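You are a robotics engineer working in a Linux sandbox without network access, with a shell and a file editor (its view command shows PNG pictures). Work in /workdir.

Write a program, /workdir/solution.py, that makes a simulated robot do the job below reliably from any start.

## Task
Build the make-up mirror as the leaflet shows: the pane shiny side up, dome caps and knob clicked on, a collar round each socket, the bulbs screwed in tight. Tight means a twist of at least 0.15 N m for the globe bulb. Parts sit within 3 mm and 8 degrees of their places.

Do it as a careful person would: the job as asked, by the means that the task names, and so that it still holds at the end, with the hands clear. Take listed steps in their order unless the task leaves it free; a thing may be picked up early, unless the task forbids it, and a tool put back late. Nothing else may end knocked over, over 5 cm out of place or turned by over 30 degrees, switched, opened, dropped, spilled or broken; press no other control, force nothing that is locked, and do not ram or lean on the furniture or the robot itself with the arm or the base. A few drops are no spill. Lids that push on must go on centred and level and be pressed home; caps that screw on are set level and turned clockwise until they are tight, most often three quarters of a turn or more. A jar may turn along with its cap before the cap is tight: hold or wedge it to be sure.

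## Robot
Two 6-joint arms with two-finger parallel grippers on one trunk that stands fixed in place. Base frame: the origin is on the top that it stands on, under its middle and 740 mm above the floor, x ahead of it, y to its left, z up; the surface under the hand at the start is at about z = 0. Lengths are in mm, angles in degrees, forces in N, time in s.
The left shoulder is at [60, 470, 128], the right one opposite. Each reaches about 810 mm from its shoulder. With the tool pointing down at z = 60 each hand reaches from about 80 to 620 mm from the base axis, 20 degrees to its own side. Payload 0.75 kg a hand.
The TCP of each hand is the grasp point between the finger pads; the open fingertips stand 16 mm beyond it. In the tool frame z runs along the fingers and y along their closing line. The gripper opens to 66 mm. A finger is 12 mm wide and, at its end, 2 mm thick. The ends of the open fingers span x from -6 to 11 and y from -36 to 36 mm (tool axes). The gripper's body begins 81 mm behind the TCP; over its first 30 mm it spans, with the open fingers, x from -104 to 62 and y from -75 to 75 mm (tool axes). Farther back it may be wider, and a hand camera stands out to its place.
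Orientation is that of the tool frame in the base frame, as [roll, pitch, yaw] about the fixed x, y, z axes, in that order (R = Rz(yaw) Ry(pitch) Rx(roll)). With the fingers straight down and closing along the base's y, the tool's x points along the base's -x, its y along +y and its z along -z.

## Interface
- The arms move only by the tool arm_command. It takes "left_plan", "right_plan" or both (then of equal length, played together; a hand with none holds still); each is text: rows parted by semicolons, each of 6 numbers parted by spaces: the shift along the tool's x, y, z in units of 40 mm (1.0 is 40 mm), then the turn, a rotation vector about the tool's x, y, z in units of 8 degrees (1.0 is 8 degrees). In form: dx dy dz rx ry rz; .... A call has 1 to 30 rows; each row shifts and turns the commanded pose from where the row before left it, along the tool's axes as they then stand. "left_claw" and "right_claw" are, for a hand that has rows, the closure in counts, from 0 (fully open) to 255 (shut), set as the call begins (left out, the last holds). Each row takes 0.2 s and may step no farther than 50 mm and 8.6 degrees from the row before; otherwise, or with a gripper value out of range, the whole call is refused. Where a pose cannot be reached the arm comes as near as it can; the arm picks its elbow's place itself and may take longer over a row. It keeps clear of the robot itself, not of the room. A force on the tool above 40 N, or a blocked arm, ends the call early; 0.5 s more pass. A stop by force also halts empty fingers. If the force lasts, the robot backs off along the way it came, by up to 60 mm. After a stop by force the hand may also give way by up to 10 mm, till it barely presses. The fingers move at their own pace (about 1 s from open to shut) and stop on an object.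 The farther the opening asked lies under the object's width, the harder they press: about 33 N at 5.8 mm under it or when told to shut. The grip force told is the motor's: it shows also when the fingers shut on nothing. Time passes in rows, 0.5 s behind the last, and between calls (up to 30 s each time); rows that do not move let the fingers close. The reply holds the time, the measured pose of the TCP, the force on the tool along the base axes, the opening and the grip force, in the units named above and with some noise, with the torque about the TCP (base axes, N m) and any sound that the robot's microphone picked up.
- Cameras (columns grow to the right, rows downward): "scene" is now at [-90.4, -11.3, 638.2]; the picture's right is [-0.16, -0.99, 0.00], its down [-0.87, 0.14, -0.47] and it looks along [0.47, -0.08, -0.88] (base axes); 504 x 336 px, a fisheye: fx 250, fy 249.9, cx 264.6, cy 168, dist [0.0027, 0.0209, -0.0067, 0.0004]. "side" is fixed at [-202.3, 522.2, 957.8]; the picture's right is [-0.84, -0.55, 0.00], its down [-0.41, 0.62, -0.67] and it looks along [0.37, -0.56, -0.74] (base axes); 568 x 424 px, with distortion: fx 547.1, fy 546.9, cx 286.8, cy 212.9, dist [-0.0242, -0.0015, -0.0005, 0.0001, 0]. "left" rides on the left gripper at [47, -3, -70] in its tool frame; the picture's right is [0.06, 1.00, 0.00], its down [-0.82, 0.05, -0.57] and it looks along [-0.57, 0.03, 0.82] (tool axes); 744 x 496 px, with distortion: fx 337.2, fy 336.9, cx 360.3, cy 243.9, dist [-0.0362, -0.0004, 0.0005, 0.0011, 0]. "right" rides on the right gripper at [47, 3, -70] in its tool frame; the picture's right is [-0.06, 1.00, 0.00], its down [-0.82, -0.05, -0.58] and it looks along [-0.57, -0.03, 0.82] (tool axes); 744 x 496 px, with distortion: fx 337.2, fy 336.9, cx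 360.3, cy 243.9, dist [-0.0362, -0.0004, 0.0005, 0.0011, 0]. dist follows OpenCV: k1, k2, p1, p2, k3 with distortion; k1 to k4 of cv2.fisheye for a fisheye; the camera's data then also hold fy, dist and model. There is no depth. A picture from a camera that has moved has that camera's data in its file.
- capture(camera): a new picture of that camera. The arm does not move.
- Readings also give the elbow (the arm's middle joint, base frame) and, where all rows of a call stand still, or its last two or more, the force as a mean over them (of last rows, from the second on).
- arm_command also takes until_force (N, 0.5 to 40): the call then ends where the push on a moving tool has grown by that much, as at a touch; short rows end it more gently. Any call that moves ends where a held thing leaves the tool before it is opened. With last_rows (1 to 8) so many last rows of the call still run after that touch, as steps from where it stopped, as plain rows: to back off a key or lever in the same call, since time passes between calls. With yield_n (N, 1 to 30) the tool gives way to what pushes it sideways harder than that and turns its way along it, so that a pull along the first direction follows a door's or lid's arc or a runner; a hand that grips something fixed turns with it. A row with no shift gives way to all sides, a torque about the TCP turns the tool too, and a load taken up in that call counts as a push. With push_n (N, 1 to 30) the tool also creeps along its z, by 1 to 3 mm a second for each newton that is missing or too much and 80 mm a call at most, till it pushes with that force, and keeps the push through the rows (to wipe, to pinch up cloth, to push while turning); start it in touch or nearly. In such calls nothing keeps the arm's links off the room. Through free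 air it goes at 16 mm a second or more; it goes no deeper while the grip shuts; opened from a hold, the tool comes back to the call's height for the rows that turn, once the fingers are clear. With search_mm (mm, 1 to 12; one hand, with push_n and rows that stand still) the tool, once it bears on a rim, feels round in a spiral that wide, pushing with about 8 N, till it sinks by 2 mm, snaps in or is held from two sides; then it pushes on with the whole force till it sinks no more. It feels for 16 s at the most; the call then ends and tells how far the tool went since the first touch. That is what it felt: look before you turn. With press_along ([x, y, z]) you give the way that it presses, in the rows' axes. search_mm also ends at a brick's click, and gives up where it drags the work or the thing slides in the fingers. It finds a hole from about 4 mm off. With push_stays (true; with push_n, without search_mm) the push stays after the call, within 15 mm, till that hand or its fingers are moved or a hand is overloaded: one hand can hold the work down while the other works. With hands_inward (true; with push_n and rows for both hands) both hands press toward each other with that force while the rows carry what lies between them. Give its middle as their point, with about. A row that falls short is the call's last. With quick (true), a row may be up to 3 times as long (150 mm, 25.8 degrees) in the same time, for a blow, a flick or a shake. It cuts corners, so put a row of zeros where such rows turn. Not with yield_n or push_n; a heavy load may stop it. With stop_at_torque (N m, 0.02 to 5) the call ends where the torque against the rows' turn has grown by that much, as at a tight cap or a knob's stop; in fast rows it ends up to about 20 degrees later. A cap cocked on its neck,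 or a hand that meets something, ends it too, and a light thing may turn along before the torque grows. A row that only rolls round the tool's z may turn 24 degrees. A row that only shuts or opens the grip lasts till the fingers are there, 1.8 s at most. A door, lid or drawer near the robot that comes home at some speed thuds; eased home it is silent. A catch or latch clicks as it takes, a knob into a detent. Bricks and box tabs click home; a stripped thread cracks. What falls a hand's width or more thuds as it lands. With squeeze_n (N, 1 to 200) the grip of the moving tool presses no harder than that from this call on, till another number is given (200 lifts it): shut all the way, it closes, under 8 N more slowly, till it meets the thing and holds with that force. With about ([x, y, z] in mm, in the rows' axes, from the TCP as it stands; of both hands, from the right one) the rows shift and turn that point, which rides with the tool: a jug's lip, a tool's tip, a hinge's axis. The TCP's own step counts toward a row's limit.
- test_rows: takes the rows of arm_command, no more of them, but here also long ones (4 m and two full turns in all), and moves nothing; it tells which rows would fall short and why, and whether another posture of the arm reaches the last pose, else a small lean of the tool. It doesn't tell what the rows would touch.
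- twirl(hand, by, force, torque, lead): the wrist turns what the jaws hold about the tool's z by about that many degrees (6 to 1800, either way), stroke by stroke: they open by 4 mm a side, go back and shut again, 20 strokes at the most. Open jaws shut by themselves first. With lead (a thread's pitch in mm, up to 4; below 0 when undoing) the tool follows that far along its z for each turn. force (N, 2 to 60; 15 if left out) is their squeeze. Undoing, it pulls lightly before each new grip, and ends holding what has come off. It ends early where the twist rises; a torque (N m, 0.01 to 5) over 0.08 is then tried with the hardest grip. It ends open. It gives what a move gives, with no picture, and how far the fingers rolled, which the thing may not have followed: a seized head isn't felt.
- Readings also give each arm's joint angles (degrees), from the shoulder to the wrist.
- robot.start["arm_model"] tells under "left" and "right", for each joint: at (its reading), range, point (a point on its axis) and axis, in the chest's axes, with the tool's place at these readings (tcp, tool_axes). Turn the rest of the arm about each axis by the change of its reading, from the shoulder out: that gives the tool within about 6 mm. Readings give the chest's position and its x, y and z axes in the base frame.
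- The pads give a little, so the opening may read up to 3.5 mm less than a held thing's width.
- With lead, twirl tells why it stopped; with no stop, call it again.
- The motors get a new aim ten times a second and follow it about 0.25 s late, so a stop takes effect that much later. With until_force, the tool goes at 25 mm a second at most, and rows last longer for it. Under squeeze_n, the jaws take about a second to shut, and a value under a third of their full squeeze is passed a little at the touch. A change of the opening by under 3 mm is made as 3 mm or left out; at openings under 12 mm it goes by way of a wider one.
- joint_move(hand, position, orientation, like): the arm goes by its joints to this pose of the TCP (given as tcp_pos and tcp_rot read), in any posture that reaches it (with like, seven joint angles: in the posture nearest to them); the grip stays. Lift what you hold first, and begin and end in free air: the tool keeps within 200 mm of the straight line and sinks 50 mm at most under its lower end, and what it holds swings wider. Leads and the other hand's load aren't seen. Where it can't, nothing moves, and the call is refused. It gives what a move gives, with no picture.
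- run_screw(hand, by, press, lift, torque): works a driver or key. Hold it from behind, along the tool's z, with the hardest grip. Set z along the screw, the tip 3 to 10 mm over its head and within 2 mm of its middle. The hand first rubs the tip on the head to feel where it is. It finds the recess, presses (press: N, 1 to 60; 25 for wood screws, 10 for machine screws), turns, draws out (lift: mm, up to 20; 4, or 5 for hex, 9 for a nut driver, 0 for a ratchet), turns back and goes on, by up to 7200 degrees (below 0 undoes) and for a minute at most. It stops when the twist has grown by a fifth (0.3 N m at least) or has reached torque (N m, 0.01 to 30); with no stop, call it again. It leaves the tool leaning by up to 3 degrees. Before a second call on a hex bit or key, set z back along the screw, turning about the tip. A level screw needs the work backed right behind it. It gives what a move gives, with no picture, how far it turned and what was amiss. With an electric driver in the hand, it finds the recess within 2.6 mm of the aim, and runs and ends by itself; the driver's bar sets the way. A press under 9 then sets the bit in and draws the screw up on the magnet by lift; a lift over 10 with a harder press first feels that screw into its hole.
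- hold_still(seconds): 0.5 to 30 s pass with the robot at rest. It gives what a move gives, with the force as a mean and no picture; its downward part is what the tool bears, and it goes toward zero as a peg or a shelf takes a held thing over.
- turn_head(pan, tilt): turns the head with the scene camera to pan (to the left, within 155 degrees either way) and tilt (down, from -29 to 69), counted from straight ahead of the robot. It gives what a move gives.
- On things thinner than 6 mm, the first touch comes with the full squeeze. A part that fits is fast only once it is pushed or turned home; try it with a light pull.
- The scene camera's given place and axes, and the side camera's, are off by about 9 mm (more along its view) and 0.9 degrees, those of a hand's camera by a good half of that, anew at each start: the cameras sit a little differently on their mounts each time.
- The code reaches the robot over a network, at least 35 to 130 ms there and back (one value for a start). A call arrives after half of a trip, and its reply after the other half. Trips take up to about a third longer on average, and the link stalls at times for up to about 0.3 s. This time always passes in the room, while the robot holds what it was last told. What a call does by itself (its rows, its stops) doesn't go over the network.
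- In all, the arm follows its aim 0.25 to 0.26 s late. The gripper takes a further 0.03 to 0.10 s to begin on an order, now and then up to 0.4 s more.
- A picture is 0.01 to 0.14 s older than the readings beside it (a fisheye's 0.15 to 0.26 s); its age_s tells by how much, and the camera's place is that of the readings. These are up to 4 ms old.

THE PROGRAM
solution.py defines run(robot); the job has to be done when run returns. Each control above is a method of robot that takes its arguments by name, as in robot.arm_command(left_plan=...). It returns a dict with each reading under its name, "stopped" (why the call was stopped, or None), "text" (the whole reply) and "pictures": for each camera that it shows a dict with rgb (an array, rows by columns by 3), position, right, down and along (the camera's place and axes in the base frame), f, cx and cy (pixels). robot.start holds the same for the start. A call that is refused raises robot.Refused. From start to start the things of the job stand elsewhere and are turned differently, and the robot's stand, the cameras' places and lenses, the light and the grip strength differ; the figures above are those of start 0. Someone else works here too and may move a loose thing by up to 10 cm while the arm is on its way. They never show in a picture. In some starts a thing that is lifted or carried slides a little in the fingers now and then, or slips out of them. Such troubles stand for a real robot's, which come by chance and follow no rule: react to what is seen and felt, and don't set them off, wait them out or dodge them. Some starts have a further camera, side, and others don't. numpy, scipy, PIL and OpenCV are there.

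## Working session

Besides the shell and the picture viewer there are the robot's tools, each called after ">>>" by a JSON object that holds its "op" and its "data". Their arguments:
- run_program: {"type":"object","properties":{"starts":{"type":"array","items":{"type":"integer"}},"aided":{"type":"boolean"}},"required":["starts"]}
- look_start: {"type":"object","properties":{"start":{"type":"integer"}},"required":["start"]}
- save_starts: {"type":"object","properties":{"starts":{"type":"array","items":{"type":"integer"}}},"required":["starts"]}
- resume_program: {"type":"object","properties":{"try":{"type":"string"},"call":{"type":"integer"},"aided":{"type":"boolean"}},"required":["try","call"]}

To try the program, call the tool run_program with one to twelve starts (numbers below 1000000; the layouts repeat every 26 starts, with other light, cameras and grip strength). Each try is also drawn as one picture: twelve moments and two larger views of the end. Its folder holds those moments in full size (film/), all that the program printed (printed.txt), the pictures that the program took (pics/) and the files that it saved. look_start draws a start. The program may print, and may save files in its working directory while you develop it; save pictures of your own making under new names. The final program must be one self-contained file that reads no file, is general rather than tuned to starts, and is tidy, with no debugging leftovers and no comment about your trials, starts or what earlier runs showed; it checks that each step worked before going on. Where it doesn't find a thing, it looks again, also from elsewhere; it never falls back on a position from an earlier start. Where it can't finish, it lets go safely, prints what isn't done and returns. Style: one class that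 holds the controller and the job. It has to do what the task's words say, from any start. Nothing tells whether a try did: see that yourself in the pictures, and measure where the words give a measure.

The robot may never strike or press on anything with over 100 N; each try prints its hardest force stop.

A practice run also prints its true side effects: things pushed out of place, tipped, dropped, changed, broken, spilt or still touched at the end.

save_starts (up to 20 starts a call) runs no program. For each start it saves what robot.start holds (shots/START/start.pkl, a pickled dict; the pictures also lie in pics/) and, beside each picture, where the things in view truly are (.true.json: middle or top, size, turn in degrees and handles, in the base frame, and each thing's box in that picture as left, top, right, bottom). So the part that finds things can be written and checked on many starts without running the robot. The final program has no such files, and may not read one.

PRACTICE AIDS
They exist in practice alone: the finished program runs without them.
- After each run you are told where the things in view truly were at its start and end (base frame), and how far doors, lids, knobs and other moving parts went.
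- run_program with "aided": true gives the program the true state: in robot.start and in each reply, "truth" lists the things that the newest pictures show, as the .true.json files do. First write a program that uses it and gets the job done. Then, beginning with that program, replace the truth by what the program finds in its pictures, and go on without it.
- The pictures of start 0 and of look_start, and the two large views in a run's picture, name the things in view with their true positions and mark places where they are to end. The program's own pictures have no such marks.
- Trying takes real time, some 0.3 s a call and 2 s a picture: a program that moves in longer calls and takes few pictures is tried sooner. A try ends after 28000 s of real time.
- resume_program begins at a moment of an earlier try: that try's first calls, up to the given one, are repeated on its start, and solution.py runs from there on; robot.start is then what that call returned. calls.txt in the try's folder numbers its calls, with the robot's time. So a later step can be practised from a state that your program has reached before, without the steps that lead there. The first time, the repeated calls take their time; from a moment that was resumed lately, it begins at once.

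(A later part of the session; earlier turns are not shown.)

```bash
cd /workdir; cat src/f_bulbs.py src/g_pane.py src/z_job.py
```

```text
    # ---- Screwing the bulbs in ----

    def upright(self, arm, point):
        """Joint angles with the fingers round a globe at this point, leaning as little as the reach allows."""
        tools, leans = tool_poses(point, (0, 0, 4), [bearing(point - arm.base[:3, 3])], np.arange(0, 25.))
        q = self.joints(arm, tools)
        first = np.isfinite(q).all(1).argmax()
        return q[first], leans[first]

    def screwing_stance(self, part):
        """The arm that can turn a bulb best, and the least and most roll of its wrist that are free there."""
        rolls, stances = np.arange(-160, 161, 10), []
        for arm in self.arms:
            q, lean = self.upright(arm, self.seat_pose(part)[:3, 3])
            q = np.c_[np.tile(q[:5], (len(rolls), 1)), rolls]
            free = np.isfinite(self.crowding(arm, q, self.obstacles(skip=part), 58))
            run = max(np.split(rolls, np.nonzero(~free)[0]), key=len)
            run = run[np.isin(run, rolls[free])]
            if len(run) > 5:
                cost = lean + 100 / len(run) + max(45 - q[0, 2], 0) / 10 + self.effort(arm.q, q).min() / 4
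                stances.append(Record(cost=cost, arm=arm, least=run[0], most=run[-1]))
        if not stances:
            raise RuntimeError("no hand has room to turn the bulb")
        return cheapest(stances)

    def measure_globe(self, arm, part):
        """Where the globe of a bulb in a socket is; its height is recorded."""
        view = self.look(arm)
        frame = self.measure_frame(view)
        start = frame @ shift(*SOCKETS[part.seat], part.height)
        seen = max((fit(view, globe_traces, lifted(start, up), (2, 2, 4, 0, 0, 0), (10, 6, 3, 2, 2)) for up in (0, -4, -8)),
                   key=lambda result: result.count)
        if seen.share < 0.5 or norm((seen.pose - start)[:2, 3]) > 8:
            self.fitted = [other for other in self.fitted if other is not part]
            raise RuntimeError("the bulb no longer stands in its socket")
        part.height = carry(inv(frame), seen.pose[:3, 3])[2]
        return seen.pose[:3, 3]

    def roll(self, arm, to, step, lead=0, **options):
        turn = to - arm.q[5]
        count = int(abs(turn) / step) + 1
        return self.command(arm, np.tile((0, 0, lead * turn / 360 / 40 / count, 0, 0, turn / 8 / count), (count, 1)), **options)

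    def tighten(self, arm):
        """Turn on in small steps; true once the bulb resists with the twist that makes it tight."""
        for _ in range(15):
            if arm.q[5] > arm.range[1, 5] - 3:
                break
            reply = self.command(arm, np.array([(0, 0, 0, 0, 0, 1.5 / 8)] + [np.zeros(6)] * 2))
            if -self.tool(arm)[:3, 2] @ reply[arm.name + "_ft_torque"] > TIGHT:
                return True
        return False

    def screw_in(self, part):
        """Take a bulb that stands in its socket from above, and turn it stroke by stroke until it is tight."""
        stance = self.screwing_stance(part)
        arm, point = stance.arm, np.array([0, 0, 4])

        def around(globe):
            return np.r_[self.upright(arm, globe)[0][:5], stance.least]

        self.park(self.other(arm))
        self.travel(arm, around(self.seat_pose(part)[:3, 3] + (0, 0, HOVER)), OPEN_WIDTH)
        globe = self.measure_globe(arm, part)
        self.settle(arm, self.tool(arm, around(globe + (0, 0, 12))), point, 2.5, 4)
        globe = self.measure_globe(arm, part)
        self.settle(arm, self.tool(arm, around(globe)), point, 0.6, 1.5)
        tight, squeeze = False, 12
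        for _ in range(int(1500 / (stance.most - stance.least)) + 2):
            self.set_fingers(arm, 0, squeeze_n=squeeze)
            self.set_fingers(arm, 0)
            if not self.holds(arm, BULB):
                break
            if self.roll(arm, stance.most, 12, THREAD_PITCH, stop_at_torque=0.15)["stopped"]:
                tight, squeeze = self.tighten(arm), squeeze + 8
            self.set_fingers(arm, 56)
            if tight:
                break
            self.roll(arm, stance.least, 23)
        self.rise(arm, 30, OPEN_WIDTH)
        self.measure_globe(arm, part)
        self.rise(arm, 25)
        if not tight or part.height > BULB.seated + 2.5:
            raise RuntimeError("the bulb is not yet screwed home")
        part.tight = True

    # ---- The pane ----

    def find_pane(self, arm):
        """Look at the pane from above and fit its outline."""
        view = self.look_at(arm, self.pane[:3, 3], 340)
        self.observe(view)
        around = self.hiding(view, map(block_points, self.frame_blocks()[:1]), 1)
        rough = search_from_above(around, 1 - 2 * view.masks["green"], self.pane[2, 3] + PANE_THICKNESS, PANE_HALF,
                                  bearing(self.pane[:3, 0]) + np.arange(-45, 45, 5))[0]
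        starts = [M @ pose(spin(2, turn)) for M in (self.pane, lifted(rough, self.pane[2, 3])) for turn in (0, 90)]
        seen = max((fit(view, pane_traces, start, (20, 20, 1, 0, 0, 5), (24, 16, 10, 6, 4, 2, 2)) for start in starts),
                   key=lambda result: result.count)
        if seen.share < 0.6 or seen.whole < 0.4:
            raise RuntimeError("the pane is not where it was")
        self.pane = self.rest = seen.pose

    def taking_poses(self, hold):
        """Before the pane, with a finger under its edge, and with the fingers about to close on the tilted pane."""
        edge = self.pane @ hold.edge
        before, under = (pane_hold(edge @ shift(x, 0, -5), hold.slew, hold.flip, 24, OPEN_WIDTH) for x in (-45, 0))
        return np.array([before, under, pane_hold(hinged(edge, hold.half + 42, 16), hold.slew, hold.flip)])

    def over_pins(self, hold, height):
        """The pane's pose, tilted, with its far holes this high over the standoffs."""
        seat = self.frame @ pose(spin(2, hold.turn), np.r_[PANE_SEAT, STANDOFF_TOP + height])
        return hinged(seat @ hold.edge, hold.span, hold.tilt) @ inv(hold.edge)

    def leaving_poses(self, hold):
        """Openings and tool poses that let the pane's near edge slide down the lower finger."""
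        edge = self.frame @ pose(spin(2, hold.turn), np.r_[PANE_SEAT, STANDOFF_TOP]) @ hold.edge
        height = min(hold.span * np.sin(np.radians(hold.tilt)), 29)
        return [(width, pane_hold(edge @ shift(x, 0, z), hold.slew, hold.flip, tilt, width, depth))
                for width, x, z, tilt, depth in ((22, 2, height, 30, 28), (42, 1, 16, 42, 24), (42, -26, 16, 42, 24))]

    def carrying_way(self, arm, start, end):
        """Joint angles that take the pane up, across and down, and keep its tilt; None if there is no such way."""
        top = max(start[2, 3], end[2, 3]) + 35
        corners = [start, lifted(start, top - start[2, 3]), lifted(end, top - end[2, 3]), end]
        way = np.vstack([self.line(arm, a, b) for a, b in zip(corners, corners[1:])])
        return way if abs(np.diff(way, axis=0)).max() < 20 else None

    def pane_plan(self):
        """The best place and way to hold the pane by an edge, to lift it off its rest and to lower it on the pins."""
        blocks, holds = self.obstacles(skip="pane"), []
        for arm, side, along, slew, flip in itertools.product(self.arms, range(4), (0, -20, 20, -38, 38), range(-45, 46, 15), (-1, 1)):
            half = PANE_HALF[side % 2]
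            hold = Record(arm=arm, edge=pose(spin(2, 90 * side)) @ shift(-half, along, 0), half=half, span=2 * half - 19,
                          slew=slew, flip=flip)
            hold.grip = inv(pane_hold(hold.edge, slew, flip))
            off_balance = abs(hold.grip[0, 3] - 4)
            taking = self.taking_poses(hold)
            if off_balance > 45 or np.isnan(self.joints(arm, taking)).any():
                continue
            cost = self.best(arm, taking, blocks, OPEN_WIDTH, up=30).mean() + off_balance / 12 + abs(slew) / 30
            for turn, tilt in itertools.product((0, 180), (10, 13, 16)) if np.isfinite(cost) else []:
                way = Record(**vars(hold), turn=turn, tilt=tilt)
                tool = self.over_pins(way, 7) @ inv(way.grip)
                way.cost = cost + tilt / 3 + self.best(arm, tool[None], blocks, PANE_THICKNESS, up=30)[0]
                for width, tool in self.leaving_poses(way) if np.isfinite(way.cost) else []:
                    way.cost += self.best(arm, tool[None], blocks, width, up=15)[0] / 3
                holds.append(way)
        for hold in sorted((hold for hold in holds if np.isfinite(hold.cost)), key=lambda hold: hold.cost):
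            way = self.carrying_way(hold.arm, self.taking_poses(hold)[-1], self.over_pins(hold, 30) @ inv(hold.grip))
            load = Record(kind=None, grip=hold.grip)
            if way is not None and self.gaps(hold.arm, way[4:], blocks, PANE_THICKNESS, load).min() > 3:
                return hold
        raise RuntimeError("no way is found to take the pane to the frame")

    def take_pane(self, hold):
        arm = hold.arm
        self.park(self.other(arm))
        self.travel(arm, self.joints(arm, lifted(self.taking_poses(hold)[0], 30)), OPEN_WIDTH)
        seen = fit(self.look(arm), pane_traces, self.pane, (3, 3, 2, 0.2, 0.2, 0.7), (14, 8, 4, 2, 2))
        if seen.share < 0.5:
            raise RuntimeError("the pane is not where it was")
        self.pane = flat(seen.pose, seen.pose[2, 3])
        before, under, closing = self.taking_poses(hold)
        self.settle(arm, before, (0, 0, 0), 3, 1.5)
        self.glide(arm, under, pace=0.25)
        self.settle(arm, closing, (0, 0, 0), 2)
        self.set_fingers(arm, 0, squeeze_n=FULL_SQUEEZE)
        if not self.holds(arm, None):
            self.set_fingers(arm, OPEN_WIDTH)
            self.glide(arm, under)
            self.glide(arm, before)
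            raise RuntimeError("the fingers did not close on the pane")
        arm.held, self.pane = Record(kind=None, grip=hold.grip, hold=hold), None

    def measure_pane(self, arm, view):
        """Find the held pane against the frame in the other hand's view; gives its pose."""
        if not self.holds(arm, None):
            raise RuntimeError("the pane has slipped out")
        tool, start = self.tool(arm), self.load_pose(arm)
        hand = [ring(radius, at, 8) @ spin(0, turn) + at - at @ spin(0, turn) for *point, radius in gripper_balls(arm.width)
                for at in [carry(tool, point)] for turn in (0, 90)]
        view = self.hiding(view, [np.vstack(pair) for pair in zip(hand[::2], hand[1::2])], 8)
        seen = fit(view, pane_traces, start, (8, 8, 4, 0.03, 0.03, 3), (20, 14, 8, 5, 3, 2, 2), start)
        if seen.share < 0.45 or seen.whole < 0.3:
            raise RuntimeError("the pane is not seen well in the fingers")
        outline = carry(seen.pose, np.c_[np.sign(HOLES) * PANE_HALF, np.zeros(4)])
        frame = self.measure_frame(view, [outline])
        arm.held.grip = inv(tool) @ self.frame @ inv(frame) @ seen.pose
        return self.load_pose(arm)

    def set_pane(self, arm):
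        """Thread the far holes on their pins while the other hand's camera watches, then let the near edge down."""
        hold, watcher = arm.held.hold, self.other(arm)
        way = self.carrying_way(arm, self.tool(arm), self.over_pins(hold, 30) @ inv(arm.held.grip))
        if way is None:
            raise RuntimeError("the pane cannot be carried to the frame")
        self.drive(arm, way, pace=0.4)
        far = HOLES[carry(inv(hold.edge), np.c_[HOLES, np.zeros(4)])[:, 0] > hold.half]
        far = np.c_[far, np.zeros(2)]
        pins = PIN_TOP - STANDOFF_TOP
        self.pane = self.load_pose(arm)
        try:
            view = self.look_at(watcher, carry(self.over_pins(hold, pins), far.mean(0) * 0.5), 300)
        finally:
            self.pane = None
        for height in pins + 10, pins + 3, pins + 3, pins + 3, pins + 3:
            off = carry(self.measure_pane(arm, view), far) - carry(self.over_pins(hold, pins + 3), far)
            if norm(off[:, :2], axis=1).max() < 0.9 and abs(off[:, 2]).max() < 2:
                break
            self.settle(arm, self.over_pins(hold, height) @ inv(arm.held.grip), carry(arm.held.grip, far.mean(0)), 0.5, 1)
            view = self.look(watcher)
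        for _ in range(2):
            self.glide(arm, self.over_pins(hold, pins - 8) @ inv(arm.held.grip), pace=0.05)
        off = carry(self.measure_pane(arm, self.look(watcher)), far) - carry(self.over_pins(hold, pins), far)
        if norm(off[:, :2], axis=1).max() > 3 or off[:, 2].mean() > -1:
            raise RuntimeError("the pane's holes have missed the pins")
        arm.held = None
        for width, tool in self.leaving_poses(hold):
            self.set_fingers(arm, width)
            self.glide(arm, tool, pace=0.2)
        self.pane = self.frame @ shift(*PANE_SEAT, STANDOFF_TOP)
        self.rise(arm, 40)
        self.park(watcher)

    def inspect_pane(self, arm):
        """Look at the pane on the frame; gives its pose against its seat."""
        view = self.look_at(arm, self.on_frame(PANE_SEAT, STANDOFF_TOP), 300, (60, 70, 50, 80, 40))
        frame = self.measure_frame(view)
        seat = frame @ shift(*PANE_SEAT, STANDOFF_TOP)
        seen = max((fit(view, pane_traces, lifted(seat, up), (4, 4, 6, 3, 3, 2), (14, 8, 5, 3, 2, 2)) for up in (0, 7, 14)),
                   key=lambda result: result.count)
        if seen.share < 0.55:
            raise RuntimeError("the pane is not seen on the frame")
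        return inv(seat) @ seen.pose

    def fit_pane(self):
        arm = next((arm for arm in self.arms if arm.held), None)
        if arm is None:
            self.find_pane(self.nearest_arm(self.pane[:3, 3]))
            hold = self.pane_plan()
            arm = hold.arm
            self.take_pane(hold)
        self.set_pane(arm)
        off = self.inspect_pane(arm)
        if norm(carry(off, np.c_[HOLES, np.zeros(4)]) - np.c_[HOLES, np.zeros(4)], axis=1).max() > 4:
            raise RuntimeError("the pane is not down on its standoffs")
        self.pane_fitted = True

    # ---- The job ----

    def nearest_arm(self, point):
        return min(self.arms, key=lambda arm: norm((point - arm.base[:3, 3])[:2]))

    def prepare(self):
        for arm in self.arms:
            self.park(arm)
        self.find_large_things()
        for arm in self.arms:
            self.calibrate(arm)
            self.survey(arm)
            self.park(arm)

    def search(self, near):
        """Look for missing parts: around a place first, then over the whole table, then from other sides."""
        first = self.nearest_arm(near)
        if self.missing():
            self.park(self.other(first))
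            self.observe(self.look_at(first, near * (1, 1, 0), 330))
        for again, arm in itertools.product((False, True), (first, self.other(first))):
            if self.missing():
                self.park(self.other(arm))
                self.survey(arm, again)

    def unfinished(self, kind):
        """How many seats of a kind are not done."""
        slack = [part for part in self.fitted if part.kind is kind is BULB and not getattr(part, "tight", False)]
        return len(self.open_seats(kind)) + len(slack)

    def fit_next(self, kind):
        """Take one step toward fitting all parts of a kind."""
        for part in self.fitted:
            if part.kind is BULB and not getattr(part, "tight", False):
                return self.screw_in(part)
        arm, lay = next((arm for arm in self.arms if arm.held), None), None
        if arm is None:
            if any(kind is lacking for lacking in self.missing()):
                self.search(self.frame[:3, 3])
            plan = self.plan(kind)
            arm, lay = plan.grasp.arm, plan.lay
            if not self.pick(plan.grasp):
                return
        place = None if lay else self.insertion(arm, kind, arm.held.grip)
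        if place:
            return self.insert(arm, place)
        part = Record(kind=kind, pose=self.load_pose(arm))
        lay = lay or self.laying(arm, part, arm.held.grip, self.relay_places(part))
        if lay is None:
            raise RuntimeError("no place is found to lay the %s down" % kind.name)
        self.lay_down(arm, lay)

    def recover(self):
        """After a trouble: get clear, see what is still held, and look for what is missing."""
        busy = min(self.arms, key=lambda arm: self.tool(arm)[2, 3])
        place = self.tool(busy)[:3, 3]
        for arm in self.arms:
            if arm.held and not self.holds(arm, arm.held.kind):
                arm.held, place = None, self.tool(arm)[:3, 3]
        if place[2] < 200:
            self.rise(busy, 40)
        if not any(arm.held for arm in self.arms):
            self.search(place)

    def persist(self, step, done, tries):
        """Repeat a step until it is done; false if that fails too often."""
        troubled = False
        for _ in range(tries):
            if done():
                break
            try:
                if troubled:
                    self.recover()
            except (RuntimeError, self.robot.Refused) as trouble:
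                print(trouble)
            try:
                step()
                troubled, self.unrest = False, self.unrest / 2
            except (RuntimeError, self.robot.Refused) as trouble:
                print(trouble)
                troubled, self.unrest = True, self.unrest + 0.7
        return done()

    def build(self):
        self.prepare()
        self.persist(self.fit_pane, lambda: self.pane_fitted, 4)
        for kind in KINDS:
            self.persist(lambda: self.fit_next(kind), lambda: not self.unfinished(kind), 4 * len(kind.seats) + 6)
        for arm in self.arms:
            self.park(arm)


def run(robot):
    MirrorBuilder(robot).build()
```

```bash
cd /workdir; cat dev/tail.py; for f in exp/*.py; do echo "--- $f"; cat $f | head -30; done; ls dev runs tmp | head -150
```

```text
import pickle, time as _time, traceback, os
np.set_printoptions(precision=2, suppress=True, linewidth=200)
cv2.setNumThreads(1)
class Rec:
    def __init__(s, robot):
        s.r = robot; s.start = robot.start; s.Refused = robot.Refused; s.n = 0; s.time = robot.start['time']; s.pics = 0
        s.f = open('log.pkl', 'wb'); s.dump(('start', {}, robot.start))
    def dump(s, e):
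        n, k, r = e; r = dict(r)
        if r.get('pictures'): r['pictures'] = {c: dict(p, rgb=cv2.imencode('.png', p['rgb'], [cv2.IMWRITE_PNG_COMPRESSION, 1])[1] if n == 'start' else None) for c, p in r['pictures'].items()}
        pickle.dump((n, k, r), s.f); s.f.flush()
    def __getattr__(s, n):
        f = getattr(s.r, n)
        def g(**k):
            try: r = f(**k)
            except s.Refused as e:
                s.dump((n, k, dict(refused=str(e)))); raise
            s.n += 1; s.time = r.get('time', s.time); s.pics += n == 'capture'; s.last = r; s.dump((n, k, r)); return r
        return g
def state(b):
    d = {k: v for k, v in vars(b).items() if k != 'robot'}
    return d
def checkpoint(b, name, log=None):
    class P(pickle.Pickler):
        def persistent_id(s, o):
            for i, k in enumerate(KINDS):
                if o is k: return i
    P(open(name + '.ck', 'wb')).dump(state(b)); log('checkpoint', name) if log else say(b, 'checkpoint', name)
def restore(b, path):
    class U(pickle.Unpickler):
        def persistent_load(s, i): return KINDS[i]
    vars(b).update(U(open(path, 'rb')).load())
def say(b, *a):
    print('[%d c%d p%d]' % (b.robot.time, b.robot.n, b.robot.pics), *a, flush=True)
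def parts(b):
    return ' '.join('%s(%.0f,%.0f,%.0f%s)' % (p.kind.name[:4], *p.pose[:3, 3], '|%.0f' % lean_of(p.pose) if lean_of(p.pose) > 1 else '') for p in sorted(b.loose, key=lambda p: p.kind.name))
def brief(b, arm, r):
    import re
    t = [l for l in r['text'].split('\n') if not re.match(r'(left|right)[_ ](tcp|force|ft|grip|grasp|joint|elbow|mean)|chest|head|time', l)]
    return 'F %s w %.1f %s' % (np.array(r.get(arm.name + '_mean force', r[arm.name + '_force'])), arm.width, ' '.join(t)[:260])
def where(b, arm, seat):
    return carry(b.tool(arm), arm.held.grip[:3, 3]) - b.on_frame(arm.held.kind.seats[seat])
def resumed(robot, path):
    b = object.__new__(MirrorBuilder); restore(b, '/workdir/runs/' + path + '.ck'); b.robot = Rec(robot)
    b.left, b.right = b.arms
    b.read(robot.start if 'left_tcp_pos' in robot.start else robot.hold_still(seconds=0.5)); return b
def traced(b):
    """Write a trace of the steps into trace.txt; print only troubles."""
    global print
    import builtins
    T = open('trace.txt', 'w'); B = MirrorBuilder
    def log(*a): builtins.print('[%d c%d]' % (b.robot.time, b.robot.n), *a, file=T, flush=True)
    def print(*a, **k): log('!!', *a); builtins.print('[c%d]' % b.robot.n, *a, flush=True)
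    def wrap(name, text):
        f = getattr(B, name)
        def g(s, *a, **k):
            r = f(s, *a, **k)
            try: log(name, text(r, *a, **k))
            except Exception as e: log(name, 'log error', repr(e))
            return r
        setattr(B, name, g)
    def rel(arm):
        p = b.load_pose(arm)[:3, 3]
        if arm.held.kind is None: return p
        d = [p - b.on_frame(x) for x in arm.held.kind.seats]; return min(d, key=norm)
    tl = lambda T_: 180 - lean_of(T_)
    wrap('plan', lambda r, kind: '%s %s at %s lean %.0f tilt %.0f cost %.1f %s' % (kind.name, r.grasp.arm.name, r.grasp.part.pose[:3, 3].round(), lean_of(r.grasp.part.pose), tl(r.grasp.tool), r.cost, 'relay %s' % r.lay.place.pose[:3, 3] if r.lay else ''))
    wrap('pick', lambda r, g: '%s w %.1f' % (r, g.arm.width))
    wrap('measure_grip', lambda r, arm, v: '%s %s' % (arm.held.grip[:3, 3], arm.held.grip[:3, 2]))
    wrap('measure_frame', lambda r, *a: '%s %.2f' % (r[:3, 3], bearing(r[:3, 0])))
    wrap('track', lambda r, v, kind, *a: 'n %d share %.2f z %.1f lean %.1f' % (r.count, r.share, r.pose[2, 3], lean_of(r.pose)))
    wrap('settle', lambda r, arm, goal, point, *a: carry(b.tool(arm), point) - carry(goal, point))
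    wrap('press', lambda r, arm, f, n, **k: '%s %s %s %s' % (f, k or '', rel(arm) if arm.held else b.tool(arm)[:3, 3], brief(b, arm, r)))
    wrap('measure_globe', lambda r, arm, part: '%s h %.1f' % (r - b.on_frame(SOCKETS[part.seat]), part.height))
    wrap('roll', lambda r, arm, *a, **k: '%.0f %s tz %.2f' % (arm.q[5], r['stopped'] and r['stopped'][:50], r[arm.name + '_ft_torque'][2]))
    wrap('tighten', lambda r, arm: '%s %.1f %s' % (r, arm.q[5], b.robot.last[arm.name + '_ft_torque']))
    wrap('screwing_stance', lambda r, part: '%s seat %d cost %.1f %d..%d' % (r.arm.name, part.seat, r.cost, r.least, r.most))
    wrap('inspect', lambda r, v, kind, seat: 'DONE %s %d' % (kind.name, seat))
    wrap('find_pane', lambda r, arm: '%s %.1f' % (b.pane[:3, 3], bearing(b.pane[:3, 0])))
    wrap('pane_plan', lambda h: 'side %.0f t %.0f slew %d flip %d turn %d tilt %d c %.1f' % (bearing(h.edge[:3, 0]), inv(h.edge)[1, 3], h.slew, h.flip, h.turn, h.tilt, h.cost))
    wrap('take_pane', lambda r, h: 'w %.1f' % h.arm.width)
    wrap('measure_pane', lambda r, arm, v: 'grip change %s far holes %s F %s' % (untwist(inv(arm.held.hold.grip) @ arm.held.grip), np.array([h_ - s_ for h_ in carry(r, np.c_[HOLES, np.zeros(4)]) for s_ in [min((b.on_frame(x) for x in STUDS), key=lambda s_: norm(s_ - h_))] if h_[2] < r[2, 3]]).ravel(), b.robot.last.get(arm.name + '_force')))
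    wrap('inspect_pane', lambda r, arm: untwist(r))
    wrap('search', lambda r, *a: parts(b)); wrap('prepare', lambda r: parts(b))
    f = B.persist; count = [0]
    def persist(s, *a, **k):
        checkpoint(b, 'step%d' % count[0], log); count[0] += 1
        return f(s, *a, **k)
    B.persist = persist
    return log
--- exp/full.py
def run(robot):
    b = MirrorBuilder(Rec(robot)); traced(b)
    try: b.build()
    except Exception: traceback.print_exc()
--- exp/ins.py
def run(robot):
    b = MirrorBuilder(Rec(robot))
    try:
        b.prepare(); checkpoint(b, 'prep')
        for kind in (CAP, KNOB, COLLAR, BULB):
            plans = [p for part in b.loose if part.kind is kind for arm in b.arms for p in [b.direct_plan(arm, part)] if p]
            p = min(plans, key=lambda p: p.cost); arm = p.grasp.arm; seat = p.place.seat
            say(b, kind.name, arm.name, 'cost %.1f' % p.cost, 'tilt %.0f' % (180 - lean_of(p.grasp.tool)), 'seat', seat)
            b.pick(p.grasp); g0 = arm.held.grip; say(b, 'w', arm.width)
            entry = b.aim(arm, p.place); say(b, 'grip change', untwist(inv(g0) @ arm.held.grip)); pt = arm.held.grip[:3, 3]
            b.settle(arm, lifted(entry, 3), pt, 0.5, 1.2); say(b, 'above', where(b, arm, seat))
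            r = b.glide(arm, lifted(entry, -5), pace=0.05); say(b, 'in', where(b, arm, seat), brief(b, arm, r)); b.look(arm)
            down = [float(v) for v in -b.tool(arm)[2, :3]]
            if kind is COLLAR: r = b.glide(arm, lifted(entry, -17.5), pace=0.1)
            else: r = b.command(arm, np.zeros((12, 6)), push_n=3 if kind is BULB else 20, press_along=down)
            say(b, 'pushed', where(b, arm, seat), brief(b, arm, r)); b.look(arm)
            if kind is CAP or kind is KNOB:
                r = b.command(arm, np.zeros((6, 6)), push_n=1, press_along=down, **({'yield_n': 1} if kind is KNOB else {})); say(b, 'relieved', where(b, arm, seat), brief(b, arm, r))
            r = b.set_fingers(arm, 2 * kind.radius + 12); say(b, 'opened', where(b, arm, seat), brief(b, arm, r))
            arm.held = None; b.glide(arm, b.tool(arm) @ shift(0, 0, -40)); b.look(arm); b.fitted.append(Record(kind=kind, seat=seat))
        checkpoint(b, 'stood')
        tools, tilts = tool_poses(b.on_frame(SOCKETS[seat], 96), (0, 0, 7), np.arange(0, 360, 10), [0]); q = b.joints(arm, tools); i = np.nanargmin(abs(q[:, 5]))
        b.travel(arm, b.joints(arm, lifted(tools[i], 40)), 66); v = b.look(arm); s = b.fit_part(v, BULB, shift(*b.on_frame(SOCKETS[seat], 98)), (4, 4, 4, 5, 5, 0))
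        say(b, 'bulb', s.pose[:3, 3] - b.on_frame(SOCKETS[seat]), lean_of(s.pose), s.share)
        goal = pose(tools[i][:3, :3], s.pose[:3, 3] + (0, 0, 7)); b.settle(arm, goal, (0, 0, 7), 1)
        for i in range(2):
            r = b.read(b.robot.twirl(hand=arm.name, by=900, torque=0.2, lead=2.8)); say(b, 'twirl', b.tool(arm)[:3, 3] - b.on_frame(SOCKETS[seat]), brief(b, arm, r)); b.look(arm)
        b.rise(arm, 50); b.look(arm)
    except Exception: traceback.print_exc()
--- exp/keep.py
def run(robot):
    b = MirrorBuilder(robot); rng = np.random.default_rng(int(abs(b.left.q.sum())*100)); out = []
    for arm in b.arms: b.park(arm)
    b.read(robot.turn_head(pan=0, tilt=58))
    for i in range(260):
        arm = b.arms[i % 2]; c0 = arm.q + joint_lag(arm.q, arm.sense)
        while True:
            p = np.array([rng.uniform(-50, 330), arm.side*rng.uniform(-150, 800 if i % 8 < 2 else 330), rng.choice([10, rng.uniform(10, 380)])])
            q = b.joints(arm, pose(tool_turn(rng.uniform(0, 360), rng.uniform(-45, 45)), p))
            if np.isfinite(q).all(): break
        via = b.joints(arm, shift(100, 40*arm.side, 40) @ b.tool(arm, q)) if i % 8 > 1 else q
        via = via if np.isfinite(via).all() else q
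        path = np.vstack([np.linspace(c0, via, 9)[:-1], np.linspace(via, q, 22)]); T = forward(path)[0]
        rows = untwist(inv(T[:-1]) @ T[1:]) / (40, 40, 40, 8, 8, 8)
        try: r = robot.test_rows(**{arm.name + '_plan': '; '.join(' '.join('%.5f' % v for v in row) for row in rows)})
        except robot.Refused as e: print(e); continue
        out.append((arm.side, path, r['text']))
        if i < 4: print(r['text'][:500])
    pickle.dump(out, open('keep.pkl', 'wb'))
--- exp/pane.py
def run(robot):
    b = MirrorBuilder(Rec(robot)); log = traced(b)
    try:
        b.prepare(); b.persist(b.fit_pane, lambda: b.pane_fitted, 1)
    except Exception: traceback.print_exc()
--- exp/prep.py
def run(robot):
    b = MirrorBuilder(Rec(robot))
    try:
        b.prepare()
    except Exception: traceback.print_exc()
    checkpoint(b, 'prep'); print(parts(b), 'missing', [k.name for k in b.missing()], 'cpu', round(_time.process_time()))
--- exp/screw.py
def run(robot):
    b = resumed(robot, '012_start6/stood'); arm = b.right; seat = 3
    try:
        S = b.on_frame(SOCKETS[seat])
        def see(tag):
            v = b.look(arm); s = fit(v, globe_traces, shift(*b.on_frame(SOCKETS[seat], 96)), (4, 4, 6, 0, 0, 0), (12, 8, 4, 2, 2))
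            say(b, tag, 'globe', s.pose[:3, 3] - S, s.count, '%.2f' % s.share); return s.pose[:3, 3]
        tools, tilts = tool_poses(b.on_frame(SOCKETS[seat], 96), (0, 0, 7), np.arange(0, 360, 10), [0]); q = b.joints(arm, tools); i = np.nanargmin(abs(q[:, 5] + 160))
        b.travel(arm, b.joints(arm, lifted(tools[i], 40)), 66); c = see('hover')
        for stroke in range(5):
            goal = pose(tools[i][:3, :3], c + (0, 0, 4)); b.settle(arm, goal, (0, 0, 4), 0.7, 1.5)
            r = b.set_fingers(arm, 0, squeeze_n=15); r = b.command(arm, np.zeros((3, 6)))
            say(b, 'gripped', b.tool(arm)[:3, 3] - S, arm.q[5], brief(b, arm, r), r['right_grasp_force'], r['right_ft_torque'])
            stop = None
            for k in range(4):
                rows = np.tile([0, 0, 2.8 * 10 / 360 / 40, 0, 0, 10 / 8], (8, 1))
                r = b.command(arm, rows, stop_at_torque=0.2)
                say(b, ' roll', b.tool(arm)[:3, 3] - S, '%.0f' % arm.q[5], brief(b, arm, r), r['right_ft_torque'])
                if r['stopped']: stop = 1; break
            if stop:
                for k in range(3):
                    r = b.command(arm, np.array([[0, 0, 0, 0, 0, 2 / 8]] + [[0] * 6] * 3)); say(b, ' more', '%.1f' % arm.q[5], brief(b, arm, r), r['right_ft_torque'])
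            r = b.set_fingers(arm, 58); say(b, 'opened', b.tool(arm)[:3, 3] - S, '%.1f' % arm.q[5], r['right_ft_torque']); c = see('open')
            if stop: break
            back = arm.q[5] + 160; n = int(back / 23.5) + 1
            r = b.command(arm, np.tile([0, 0, 0, 0, 0, -back / n / 8], (n, 1)))
        b.rise(arm, 50); see('end')
    except Exception: traceback.print_exc()
--- exp/search.py
def run(robot):
    b = resumed(robot, '012_start17/prep'); arm = b.right; kind = COLLAR
    try:
        for off in ((2, 0), (-2, 0), (-2.5, 1.5), (0, 0)):
            plans = [p for part in b.loose if part.kind is kind for p in [b.direct_plan(arm, part)] if p]
            p = min(plans, key=lambda p: p.cost); seat = p.place.seat
            b.pick(p.grasp); entry = b.aim(arm, p.place); pt = arm.held.grip[:3, 3]
            say(b, 'tilt %.0f' % (180 - lean_of(p.grasp.tool)), 'seat', seat, 'grip', pt, arm.held.grip[:3, 2], 'x', entry[:3, 0])
            entry = entry @ shift(*off, 0)
            b.settle(arm, lifted(entry, 1.5), pt, 0.5, 1.0); say(b, 'above', where(b, arm, seat))
            down = [float(v) for v in -b.tool(arm)[2, :3]]
            r = b.command(arm, np.zeros((5, 6)), push_n=4, press_along=down, search_mm=4)
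            say(b, 'searched', where(b, arm, seat), brief(b, arm, r)); v = b.look(arm); b.measure_grip(arm, v); f0 = b.frame; b.measure_frame(v)
            say(b, 'grip', arm.held.grip[:3, 3], arm.held.grip[:3, 2], 'frame moved', untwist(inv(f0) @ b.frame))
            if where(b, arm, seat)[2] > 36:
                r = b.command(arm, np.zeros((10, 6)), push_n=3, press_along=down); say(b, 'pushed', where(b, arm, seat), brief(b, arm, r))
            r = b.set_fingers(arm, 2 * kind.radius + 12); say(b, 'opened', where(b, arm, seat))
            arm.held = None; b.glide(arm, b.tool(arm) @ shift(0, 0, -40)); b.look(arm); b.fitted.append(Record(kind=kind, seat=seat))
    except Exception: traceback.print_exc()
dev:
G.pkl
__pycache__
a1.py
a10.py
a11.py
a12.py
a2.py
a3.py
a4.py
a5.py
a6.py
a7.py
a8.py
a9.py
b1.py
b2.py
b3.py
ba.pkl
c1.py
c2.py
c3.py
c4.py
d1.py
d2.py
d3.py
d4.py
d5.py
d6.py
d7.py
ed.py
h.py
k1.py
kin.py
p1.py
pics.py
q1.py
q2.py
q3.py
q4.py
q5.py
q6.py
q7.py
rec.py
replay.py
tail.py
top.py
tr.sh
views.pkl
vis.py

runs:
003_start0
004_start17
004_start6
004_start7
005_start6
006_start6
007_start6
008_start6
009_start0
009_start11
009_start24
009_start6
010_start0
010_start6
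011_start17
011_start6
012_start17
012_start6
013_start6
014_start17
015_start24
015_start6
016_start0
016_start17
016_start24
016_start6

tmp:
a.png
b.png
mont.py
p1.txt
p2.txt
r_016_start0.png
r_016_start17.png
r_016_start24.png
r_016_start6.png
scenes0.png
scenes1.png
scenes2.png
trace.txt
truth.py
```

View /workdir/tmp/scenes0.png

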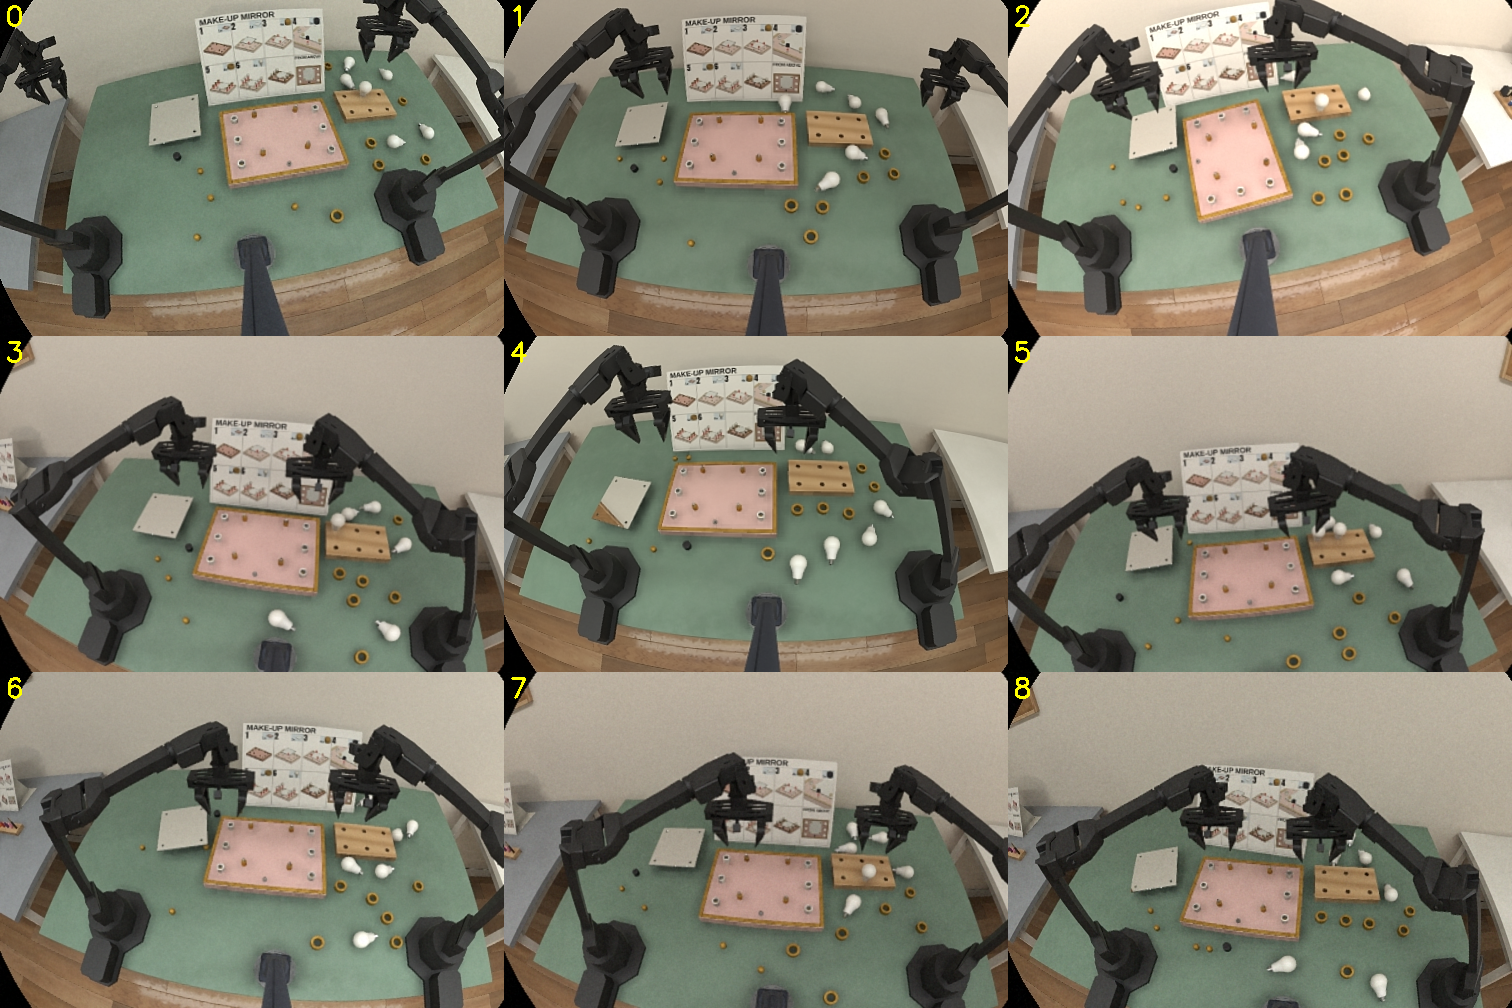

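```bash
cd /workdir; cat dev/p1.py dev/q5.py dev/ed.py dev/h.py dev/replay.py dev/tr.sh dev/top.py; cat tmp/truth.py
```

```text
import sys,pickle,time; sys.path[:0]=['/workdir/tmp','/workdir']; from truth import truth
from mirror import *
cv2.setNumThreads(1)
np.set_printoptions(precision=1,suppress=True,linewidth=200)
def world(s):
    d=pickle.load(open(f'/workdir/shots/{s}/start.pkl','rb'))
    class R:
        start=d
        def turn_head(s,**k): return d
        def capture(s,camera): return d
    b=MirrorBuilder(R()); b.find_large_things()
    for a in b.arms: a.q=a.home.copy()
    for t in truth(s):
        c=np.array(t['centre']); n=t['name']
        if n=='mirror frame': b.frame=pose(spin(2,t['yaw']),c*(1,1,0))
        elif n=='mirror pane': b.pane=b.rest=pose(spin(2,t['yaw']),(c[0],c[1],30))
        elif n=='globe bulb':
            if c[2]>40: M=shift(c[0],c[1],66)
            else: R_=spin(2,t['yaw']+180); M=pose(R_@spin(1,74),c*(1,1,0)+R_[:,0]*17+(0,0,22.5))
            b.loose.append(Record(kind=BULB,pose=M,doubt=500))
        else:
            k={'socket collar':COLLAR,'dome cap':CAP,'dimmer knob':KNOB}.get(n)
            if k: b.loose.append(Record(kind=k,pose=shift(c[0],c[1],0),doubt=500))
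    return b
tilt=lambda T:180-lean_of(T)
if __name__=='__main__':
  mode=sys.argv[1]
  for s in map(int,sys.argv[2:]):
    b=world(s); t=time.time(); out='%d n%d fr(%.0f,%.0f|%.0f)'%(s,len(b.loose),*b.frame[:2,3],bearing(b.frame[:3,0]))
    if 'p' in mode:
      try:
        h=b.pane_plan(); out+=' pane(%.0f,%.0f|%.0f) %s side%.0f t%.0f slew%d flip%d turn%d tilt%d c%.1f %.0fs'%(*b.pane[:2,3],bearing(b.pane[:3,0]),h.arm.name[0],bearing(h.edge[:3,0]),(inv(h.edge))[1,3],h.slew,h.flip,h.turn,h.tilt,h.cost,time.time()-t)
      except RuntimeError as e: out+=' PANE FAIL pane(%.0f,%.0f|%.0f)'%(*b.pane[:2,3],bearing(b.pane[:3,0]))
    b.pane_fitted=True; b.place_frame(b.frame)
    for kind in KINDS if 'k' in mode else []:
        out+=' |'
        for i in range(14):
            if not b.open_seats(kind) or not any(p.kind is kind for p in b.loose): break
            try: p=b.plan(kind)
            except RuntimeError: out+=' FAIL%s seats%s'%([tuple(map(int,x.pose[:2,3])) for x in b.loose if x.kind is kind],b.open_seats(kind)); break
            g=p.grasp; b.forget(g.part); a=g.arm; a.q=b.joints(a,g.tool)
            if p.lay: b.loose.append(Record(kind=kind,pose=p.lay.place.pose,doubt=500)); out+=' %s>(%.0f,%.0f)'%(a.name[0],*p.lay.place.pose[:2,3])
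            else:
                pl=b.insertion(a,kind,g.grip); r=Record(kind=kind,seat=pl.seat,height=kind.seated); out+=' %s%.0f:%.0f'%(a.name[0],tilt(pl.tool),p.cost); b.fitted.append(r)
                if kind is BULB:
                    try: r.height=99; st=b.screwing_stance(r); out+='/%s%d%s'%(st.arm.name[0],b.upright(st.arm,b.seat_pose(r)[:3,3])[1],'' if st.most-st.least==320 else '[%d]'%(st.most-st.least)); r.height=91
                    except RuntimeError: out+='/NOSCREW'
            for a in b.arms: a.q=a.home.copy()
    print(out,'%.0fs'%(time.time()-t),flush=True)
import sys; sys.argv=['x']
from p1 import *; import mirror as m, collections
def why(b,arm,tools,blocks,width,up):
    out=[]
    for t in tools:
        for tt in (t,lifted(t,up)):
            q=backward(inv(arm.base)@tt)
            if np.isnan(q).any() or q[2]<27: out.append('reach'); break
            bad=[(i) for i in range(6) if not arm.range[0,i]<q[i]<arm.range[1,i]]
            if bad: out.append('j%d'%bad[0]); break
            g=b.gaps(arm,q,blocks,width)[0]
            if not np.isfinite(b.crowding(arm,q[None],blocks,width)[0]): out.append('hit%d'%g.argmin()); break
        else: out.append('ok')
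    return tuple(out)
for s in (11,14):
    b=world(s); blocks=b.obstacles(skip='pane'); arm=b.left; C=collections.Counter()
    for side,along,slew,flip in itertools.product(range(4),(0,-20,20,-38,38),range(-45,46,15),(-1,1)):
        half=PANE_HALF[side%2]; hold=Record(arm=arm,edge=pose(spin(2,90*side))@shift(-half,along,0),half=half,span=2*half-19,slew=slew,flip=flip)
        hold.grip=inv(pane_hold(hold.edge,slew,flip))
        if abs(hold.grip[0,3]-4)>45: continue
        w=why(b,arm,b.taking_poses(hold),blocks,66,30)
        if set(w)=={'ok'}:
            for turn in 0,180:
                way=Record(**vars(hold),turn=turn,tilt=16); tool=b.over_pins(way,7)@inv(way.grip)
                C[(side,turn,flip,slew,why(b,arm,[tool],blocks,5,30)+tuple(why(b,arm,[t],blocks,w_,15)[0] for w_,t in b.leaving_poses(way)))]+=1
    print(s); [print('  ',k,v) for k,v in sorted(C.items())]
b=world(2); b.pane_fitted=True; b.place_frame(b.frame); b.loose=[]
for seat in range(6):
    part=Record(kind=BULB,seat=seat,height=99); rolls=np.arange(-160,161,10)
    for arm in b.arms:
        q,lean=b.upright(arm,b.seat_pose(part)[:3,3]); q=np.c_[np.tile(q[:5],(len(rolls),1)),rolls]
        print(seat,arm.name,b.seat_pose(part)[:2,3],lean,q[0],''.join('.' if np.isfinite(c) else 'x' for c in b.crowding(arm,q,b.obstacles(skip=part),58)))
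def edit(p,*pairs):
    p='/workdir/src/'+p if '/' not in p else p
    s=open(p).read()
    for a,b in zip(pairs[::2],pairs[1::2]):
        assert s.count(a)==1,(p,a,s.count(a)); s=s.replace(a,b)
    open(p,'w').write(s)
def between(p,a,b,new):
    p='/workdir/src/'+p if '/' not in p else p
    s=open(p).read(); assert s.count(a)==1,(a,s.count(a)); i=s.index(a); j=s.index(b,i+1) if b else len(s)
    open(p,'w').write(s[:i]+new+s[j:])
"""harness: b,views = play(run, until=call)  -- replays a run with its own (or the current) code"""
import sys,types,io,contextlib,re; sys.path.insert(0,'/workdir/dev')
from replay import *
from numpy.linalg import inv,norm
def play(run,stop=None,current=False,quiet=True,hook=None):
    src=open(f'/workdir/runs/{run}/solution.py').read()
    if current: src=open('/workdir/mirror.py').read()+'\n'+(src[src.index('import pickle, time as _time'):] if 'import pickle, time as _time' in src else '')
    m=types.ModuleType('m'); exec(compile(src,'sol','exec'),vars(m)); R=Replay(run,stop); m.Rec=lambda r:r; m.checkpoint=lambda *a:None; import os; os.chdir('/workdir/tmp')
    box=m.Record(views=[],b=None,m=m,R=R)
    look=m.MirrorBuilder.look
    def look2(s,arm,*a,**k):
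        v=look(s,arm,*a,**k); box.b=s; v.n=R.n; v.file=R.file; v.arm=arm; v.grip=arm.held and arm.held.grip.copy(); v.frame=s.frame; box.views=box.views[-3:]+[v]; return v
    m.MirrorBuilder.look=look2
    if hook: hook(m,box)
    with contextlib.redirect_stdout(io.StringIO() if quiet else sys.stdout),contextlib.redirect_stderr(io.StringIO() if quiet else sys.stderr):
        try: m.run(R)
        except End as e: box.end=str(e)
    return box
def show(m,v,items,zoom=2,reach=2,around=None,size=300):
    im=cv2.resize(np.clip(v.image[...,::-1]-6,0,255).astype(np.uint8),None,fx=zoom,fy=zoom,interpolation=cv2.INTER_CUBIC)
    for tr,M in items:
      for points,ahead,away,colour in tr(v,M):
        if not len(points): continue
        at=m.project(v,points,M); normal=m.unit(m.project(v,ahead,M)-at)@[[0,-1],[1,0]]; normal*=np.sign((normal*(m.project(v,away,M)-at)).sum(1))[:,None]
        f,c=m.find_edges(v,at,normal,colour,reach); d=((f-at)*normal).sum(1); free=m.in_view(v,at)
        for a,dd,cc,fr in zip(at,d,c,free):
            if fr: cv2.circle(im,tuple(int(x*zoom+(zoom-1)/2+.5) for x in a),2 if zoom>1 else 1,(255,0,0) if not cc else (0,255,0) if abs(dd)<.9 else (0,0,255),-1)
    if around is not None:
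        c=(m.project(v,np.asarray(around,float))*zoom).astype(int); im=im[max(c[1]-size,0):c[1]+size,max(c[0]-size,0):c[0]+size]
    return im
import sys,pickle,glob,cv2,numpy as np; sys.path[:0]=['/workdir/tmp','/workdir']
from mont import mont
np.set_printoptions(precision=2,suppress=True,linewidth=200)
def load(run):
    f=open(f'/workdir/runs/{run}/log.pkl','rb'); L=[]
    while True:
        try: L.append(pickle.load(f))
        except EOFError: break
    pics=sorted(glob.glob(f'/workdir/runs/{run}/pics/*.png'),key=lambda p:int(p.split('/')[-1].split('_')[0]))
    n=sum(e[0]=='capture' for e in L); pics=pics[len(pics)-n:]; i=0
    for name,k,r in L:
        if name=='capture': r['file']=pics[i]; i+=1
        if name=='start':
            for p in r.get('pictures',{}).values(): p['rgb']=cv2.imdecode(p['rgb'],1)
    return L
class End(BaseException): pass
class Replay:
    class Refused(Exception): pass
    def __init__(s,run,stop=None): s.L=load(run); s.start=s.L[0][2]; s.n=0; s.time=0; s.pics=0; s.stop=stop
    def __getattr__(s,name):
        def g(**k):
            s.n+=1
            if s.n>=len(s.L) or s.n==s.stop: raise End('end')
            n,kk,r=s.L[s.n]
            if name=='arm_command' and n=='capture': s.n-=1; return s.cmd
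            while name=='capture' and n=='arm_command' and s.n+1<len(s.L): s.n+=1; s.cmd=r; n,kk,r=s.L[s.n]
            if n=='arm_command': s.cmd=r
            if n!=name: raise End(f'diverged at {s.n}: {name} vs {n}')
            if 'refused' in r: raise s.Refused(r['refused'])
            s.time=r.get('time',s.time); s.last=r
            if n=='capture':
                s.pics+=1; s.file=r['file']; c=kk['camera']; return dict(r,pictures={c:dict(r['pictures'][c],rgb=cv2.imread(r['file'])[...,::-1].copy())})
            return r
        return g
def draw(m,view,items,zoom=1,hidden=True):
    im=np.clip(view.image[...,::-1]-6,0,255).astype(np.uint8).copy()
    if hidden: cv2.drawContours(im,cv2.findContours(view.hidden,cv2.RETR_LIST,cv2.CHAIN_APPROX_NONE)[0],-1,(255,0,255),1)
    im=cv2.resize(im,None,fx=zoom,fy=zoom,interpolation=cv2.INTER_CUBIC)
    for traces,M,col in items:
        for t in traces(view,M):
            if len(t[0]):
                for u in m.project(view,t[0],M):
                    if abs(u).max()<2000: cv2.circle(im,tuple(int(round((a*zoom+(zoom-1)/2)*8)) for a in u),8,col,-1,shift=3)
    return im
#!/bin/bash
# tr.sh run from to [exclude]
X=${4:-settle\\|roll\\|search}
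awk -v a=$2 -v b=$3 '{split($2,c,"[c\\]]"); if (c[2]+0>=a && c[2]+0<=b) print}' /workdir/runs/$1/trace.txt | grep -v "^\[[0-9]* c[0-9]*\] \($X\)" | sed 's/the \(right\|left\) tool went since the first touch//; s/stopped in row//; s/  */ /g; s/^\[[0-9]* /[/' | cut -c1-${W:-125}
import cv2,numpy as np
def top(m,b,extra=(),title=''):
    S=.5; im=np.full((int(900*S),int(1500*S),3),235,np.uint8); P=lambda p:np.stack([(750-p[...,1])*S,(800-p[...,0])*S],-1).round().astype(np.int32)
    for blk in b.obstacles():
        if blk[7]>1500: continue
        pts=m.block_points(blk); cv2.polylines(im,[cv2.convexHull(P(pts))],True,(0,0,0) if blk[7]<70 else (200,0,0),1)
    for k in m.KEEP_OUT: cv2.polylines(im,[cv2.convexHull(P(m.block_points(k)))],True,(0,160,255),1)
    for p in b.loose: cv2.circle(im,tuple(map(int,P(p.pose[:3,3]))),3,(0,0,255) if p.kind is m.BULB else (0,150,0),-1)
    for p in extra: cv2.drawMarker(im,tuple(map(int,P(np.asarray(p,float)))),(255,0,255),0,14,2)
    cv2.putText(im,str(title),(5,20),0,.7,(0,0,0),2); return im
def save(ims):
    if len(ims)%2: ims=ims+[ims[0]*0]
    cv2.imwrite('/workdir/tmp/a.png',np.vstack([np.hstack(ims[i:i+2]) for i in range(0,len(ims),2)]))
import json,glob,pickle
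def truth(s):
    out={}
    for f in glob.glob(f'/workdir/shots/{s}/pics/*.true.json'):
        for t in json.load(open(f))['things']:
            out[(t['name'],tuple(t['centre']))]=t
    return list(out.values())
if __name__=='__main__':
  for s in range(26):
    T=truth(s); d=pickle.load(open(f'/workdir/shots/{s}/start.pkl','rb'))
    print('==',s,list(d['pictures']),'L',d['left_tcp_pos'],'R',d['right_tcp_pos'],d['head pan, tilt'], d['arm_model']['left']['point'][0], d['arm_model']['right']['point'][0])
    for n in sorted(set(t['name'] for t in T)):
        print('  ',n[:12],' '.join('(%d,%d,%d|%d,%d)'%(*t['centre'],t['yaw'],t['tilt']) if n in('globe bulb','mirror frame','mirror pane') or t['tilt'] else '(%d,%d)'%tuple(t['centre'][:2]) for t in T if t['name']==n), set(tuple(t['size']) for t in T if t['name']==n) if s<3 else '')
```

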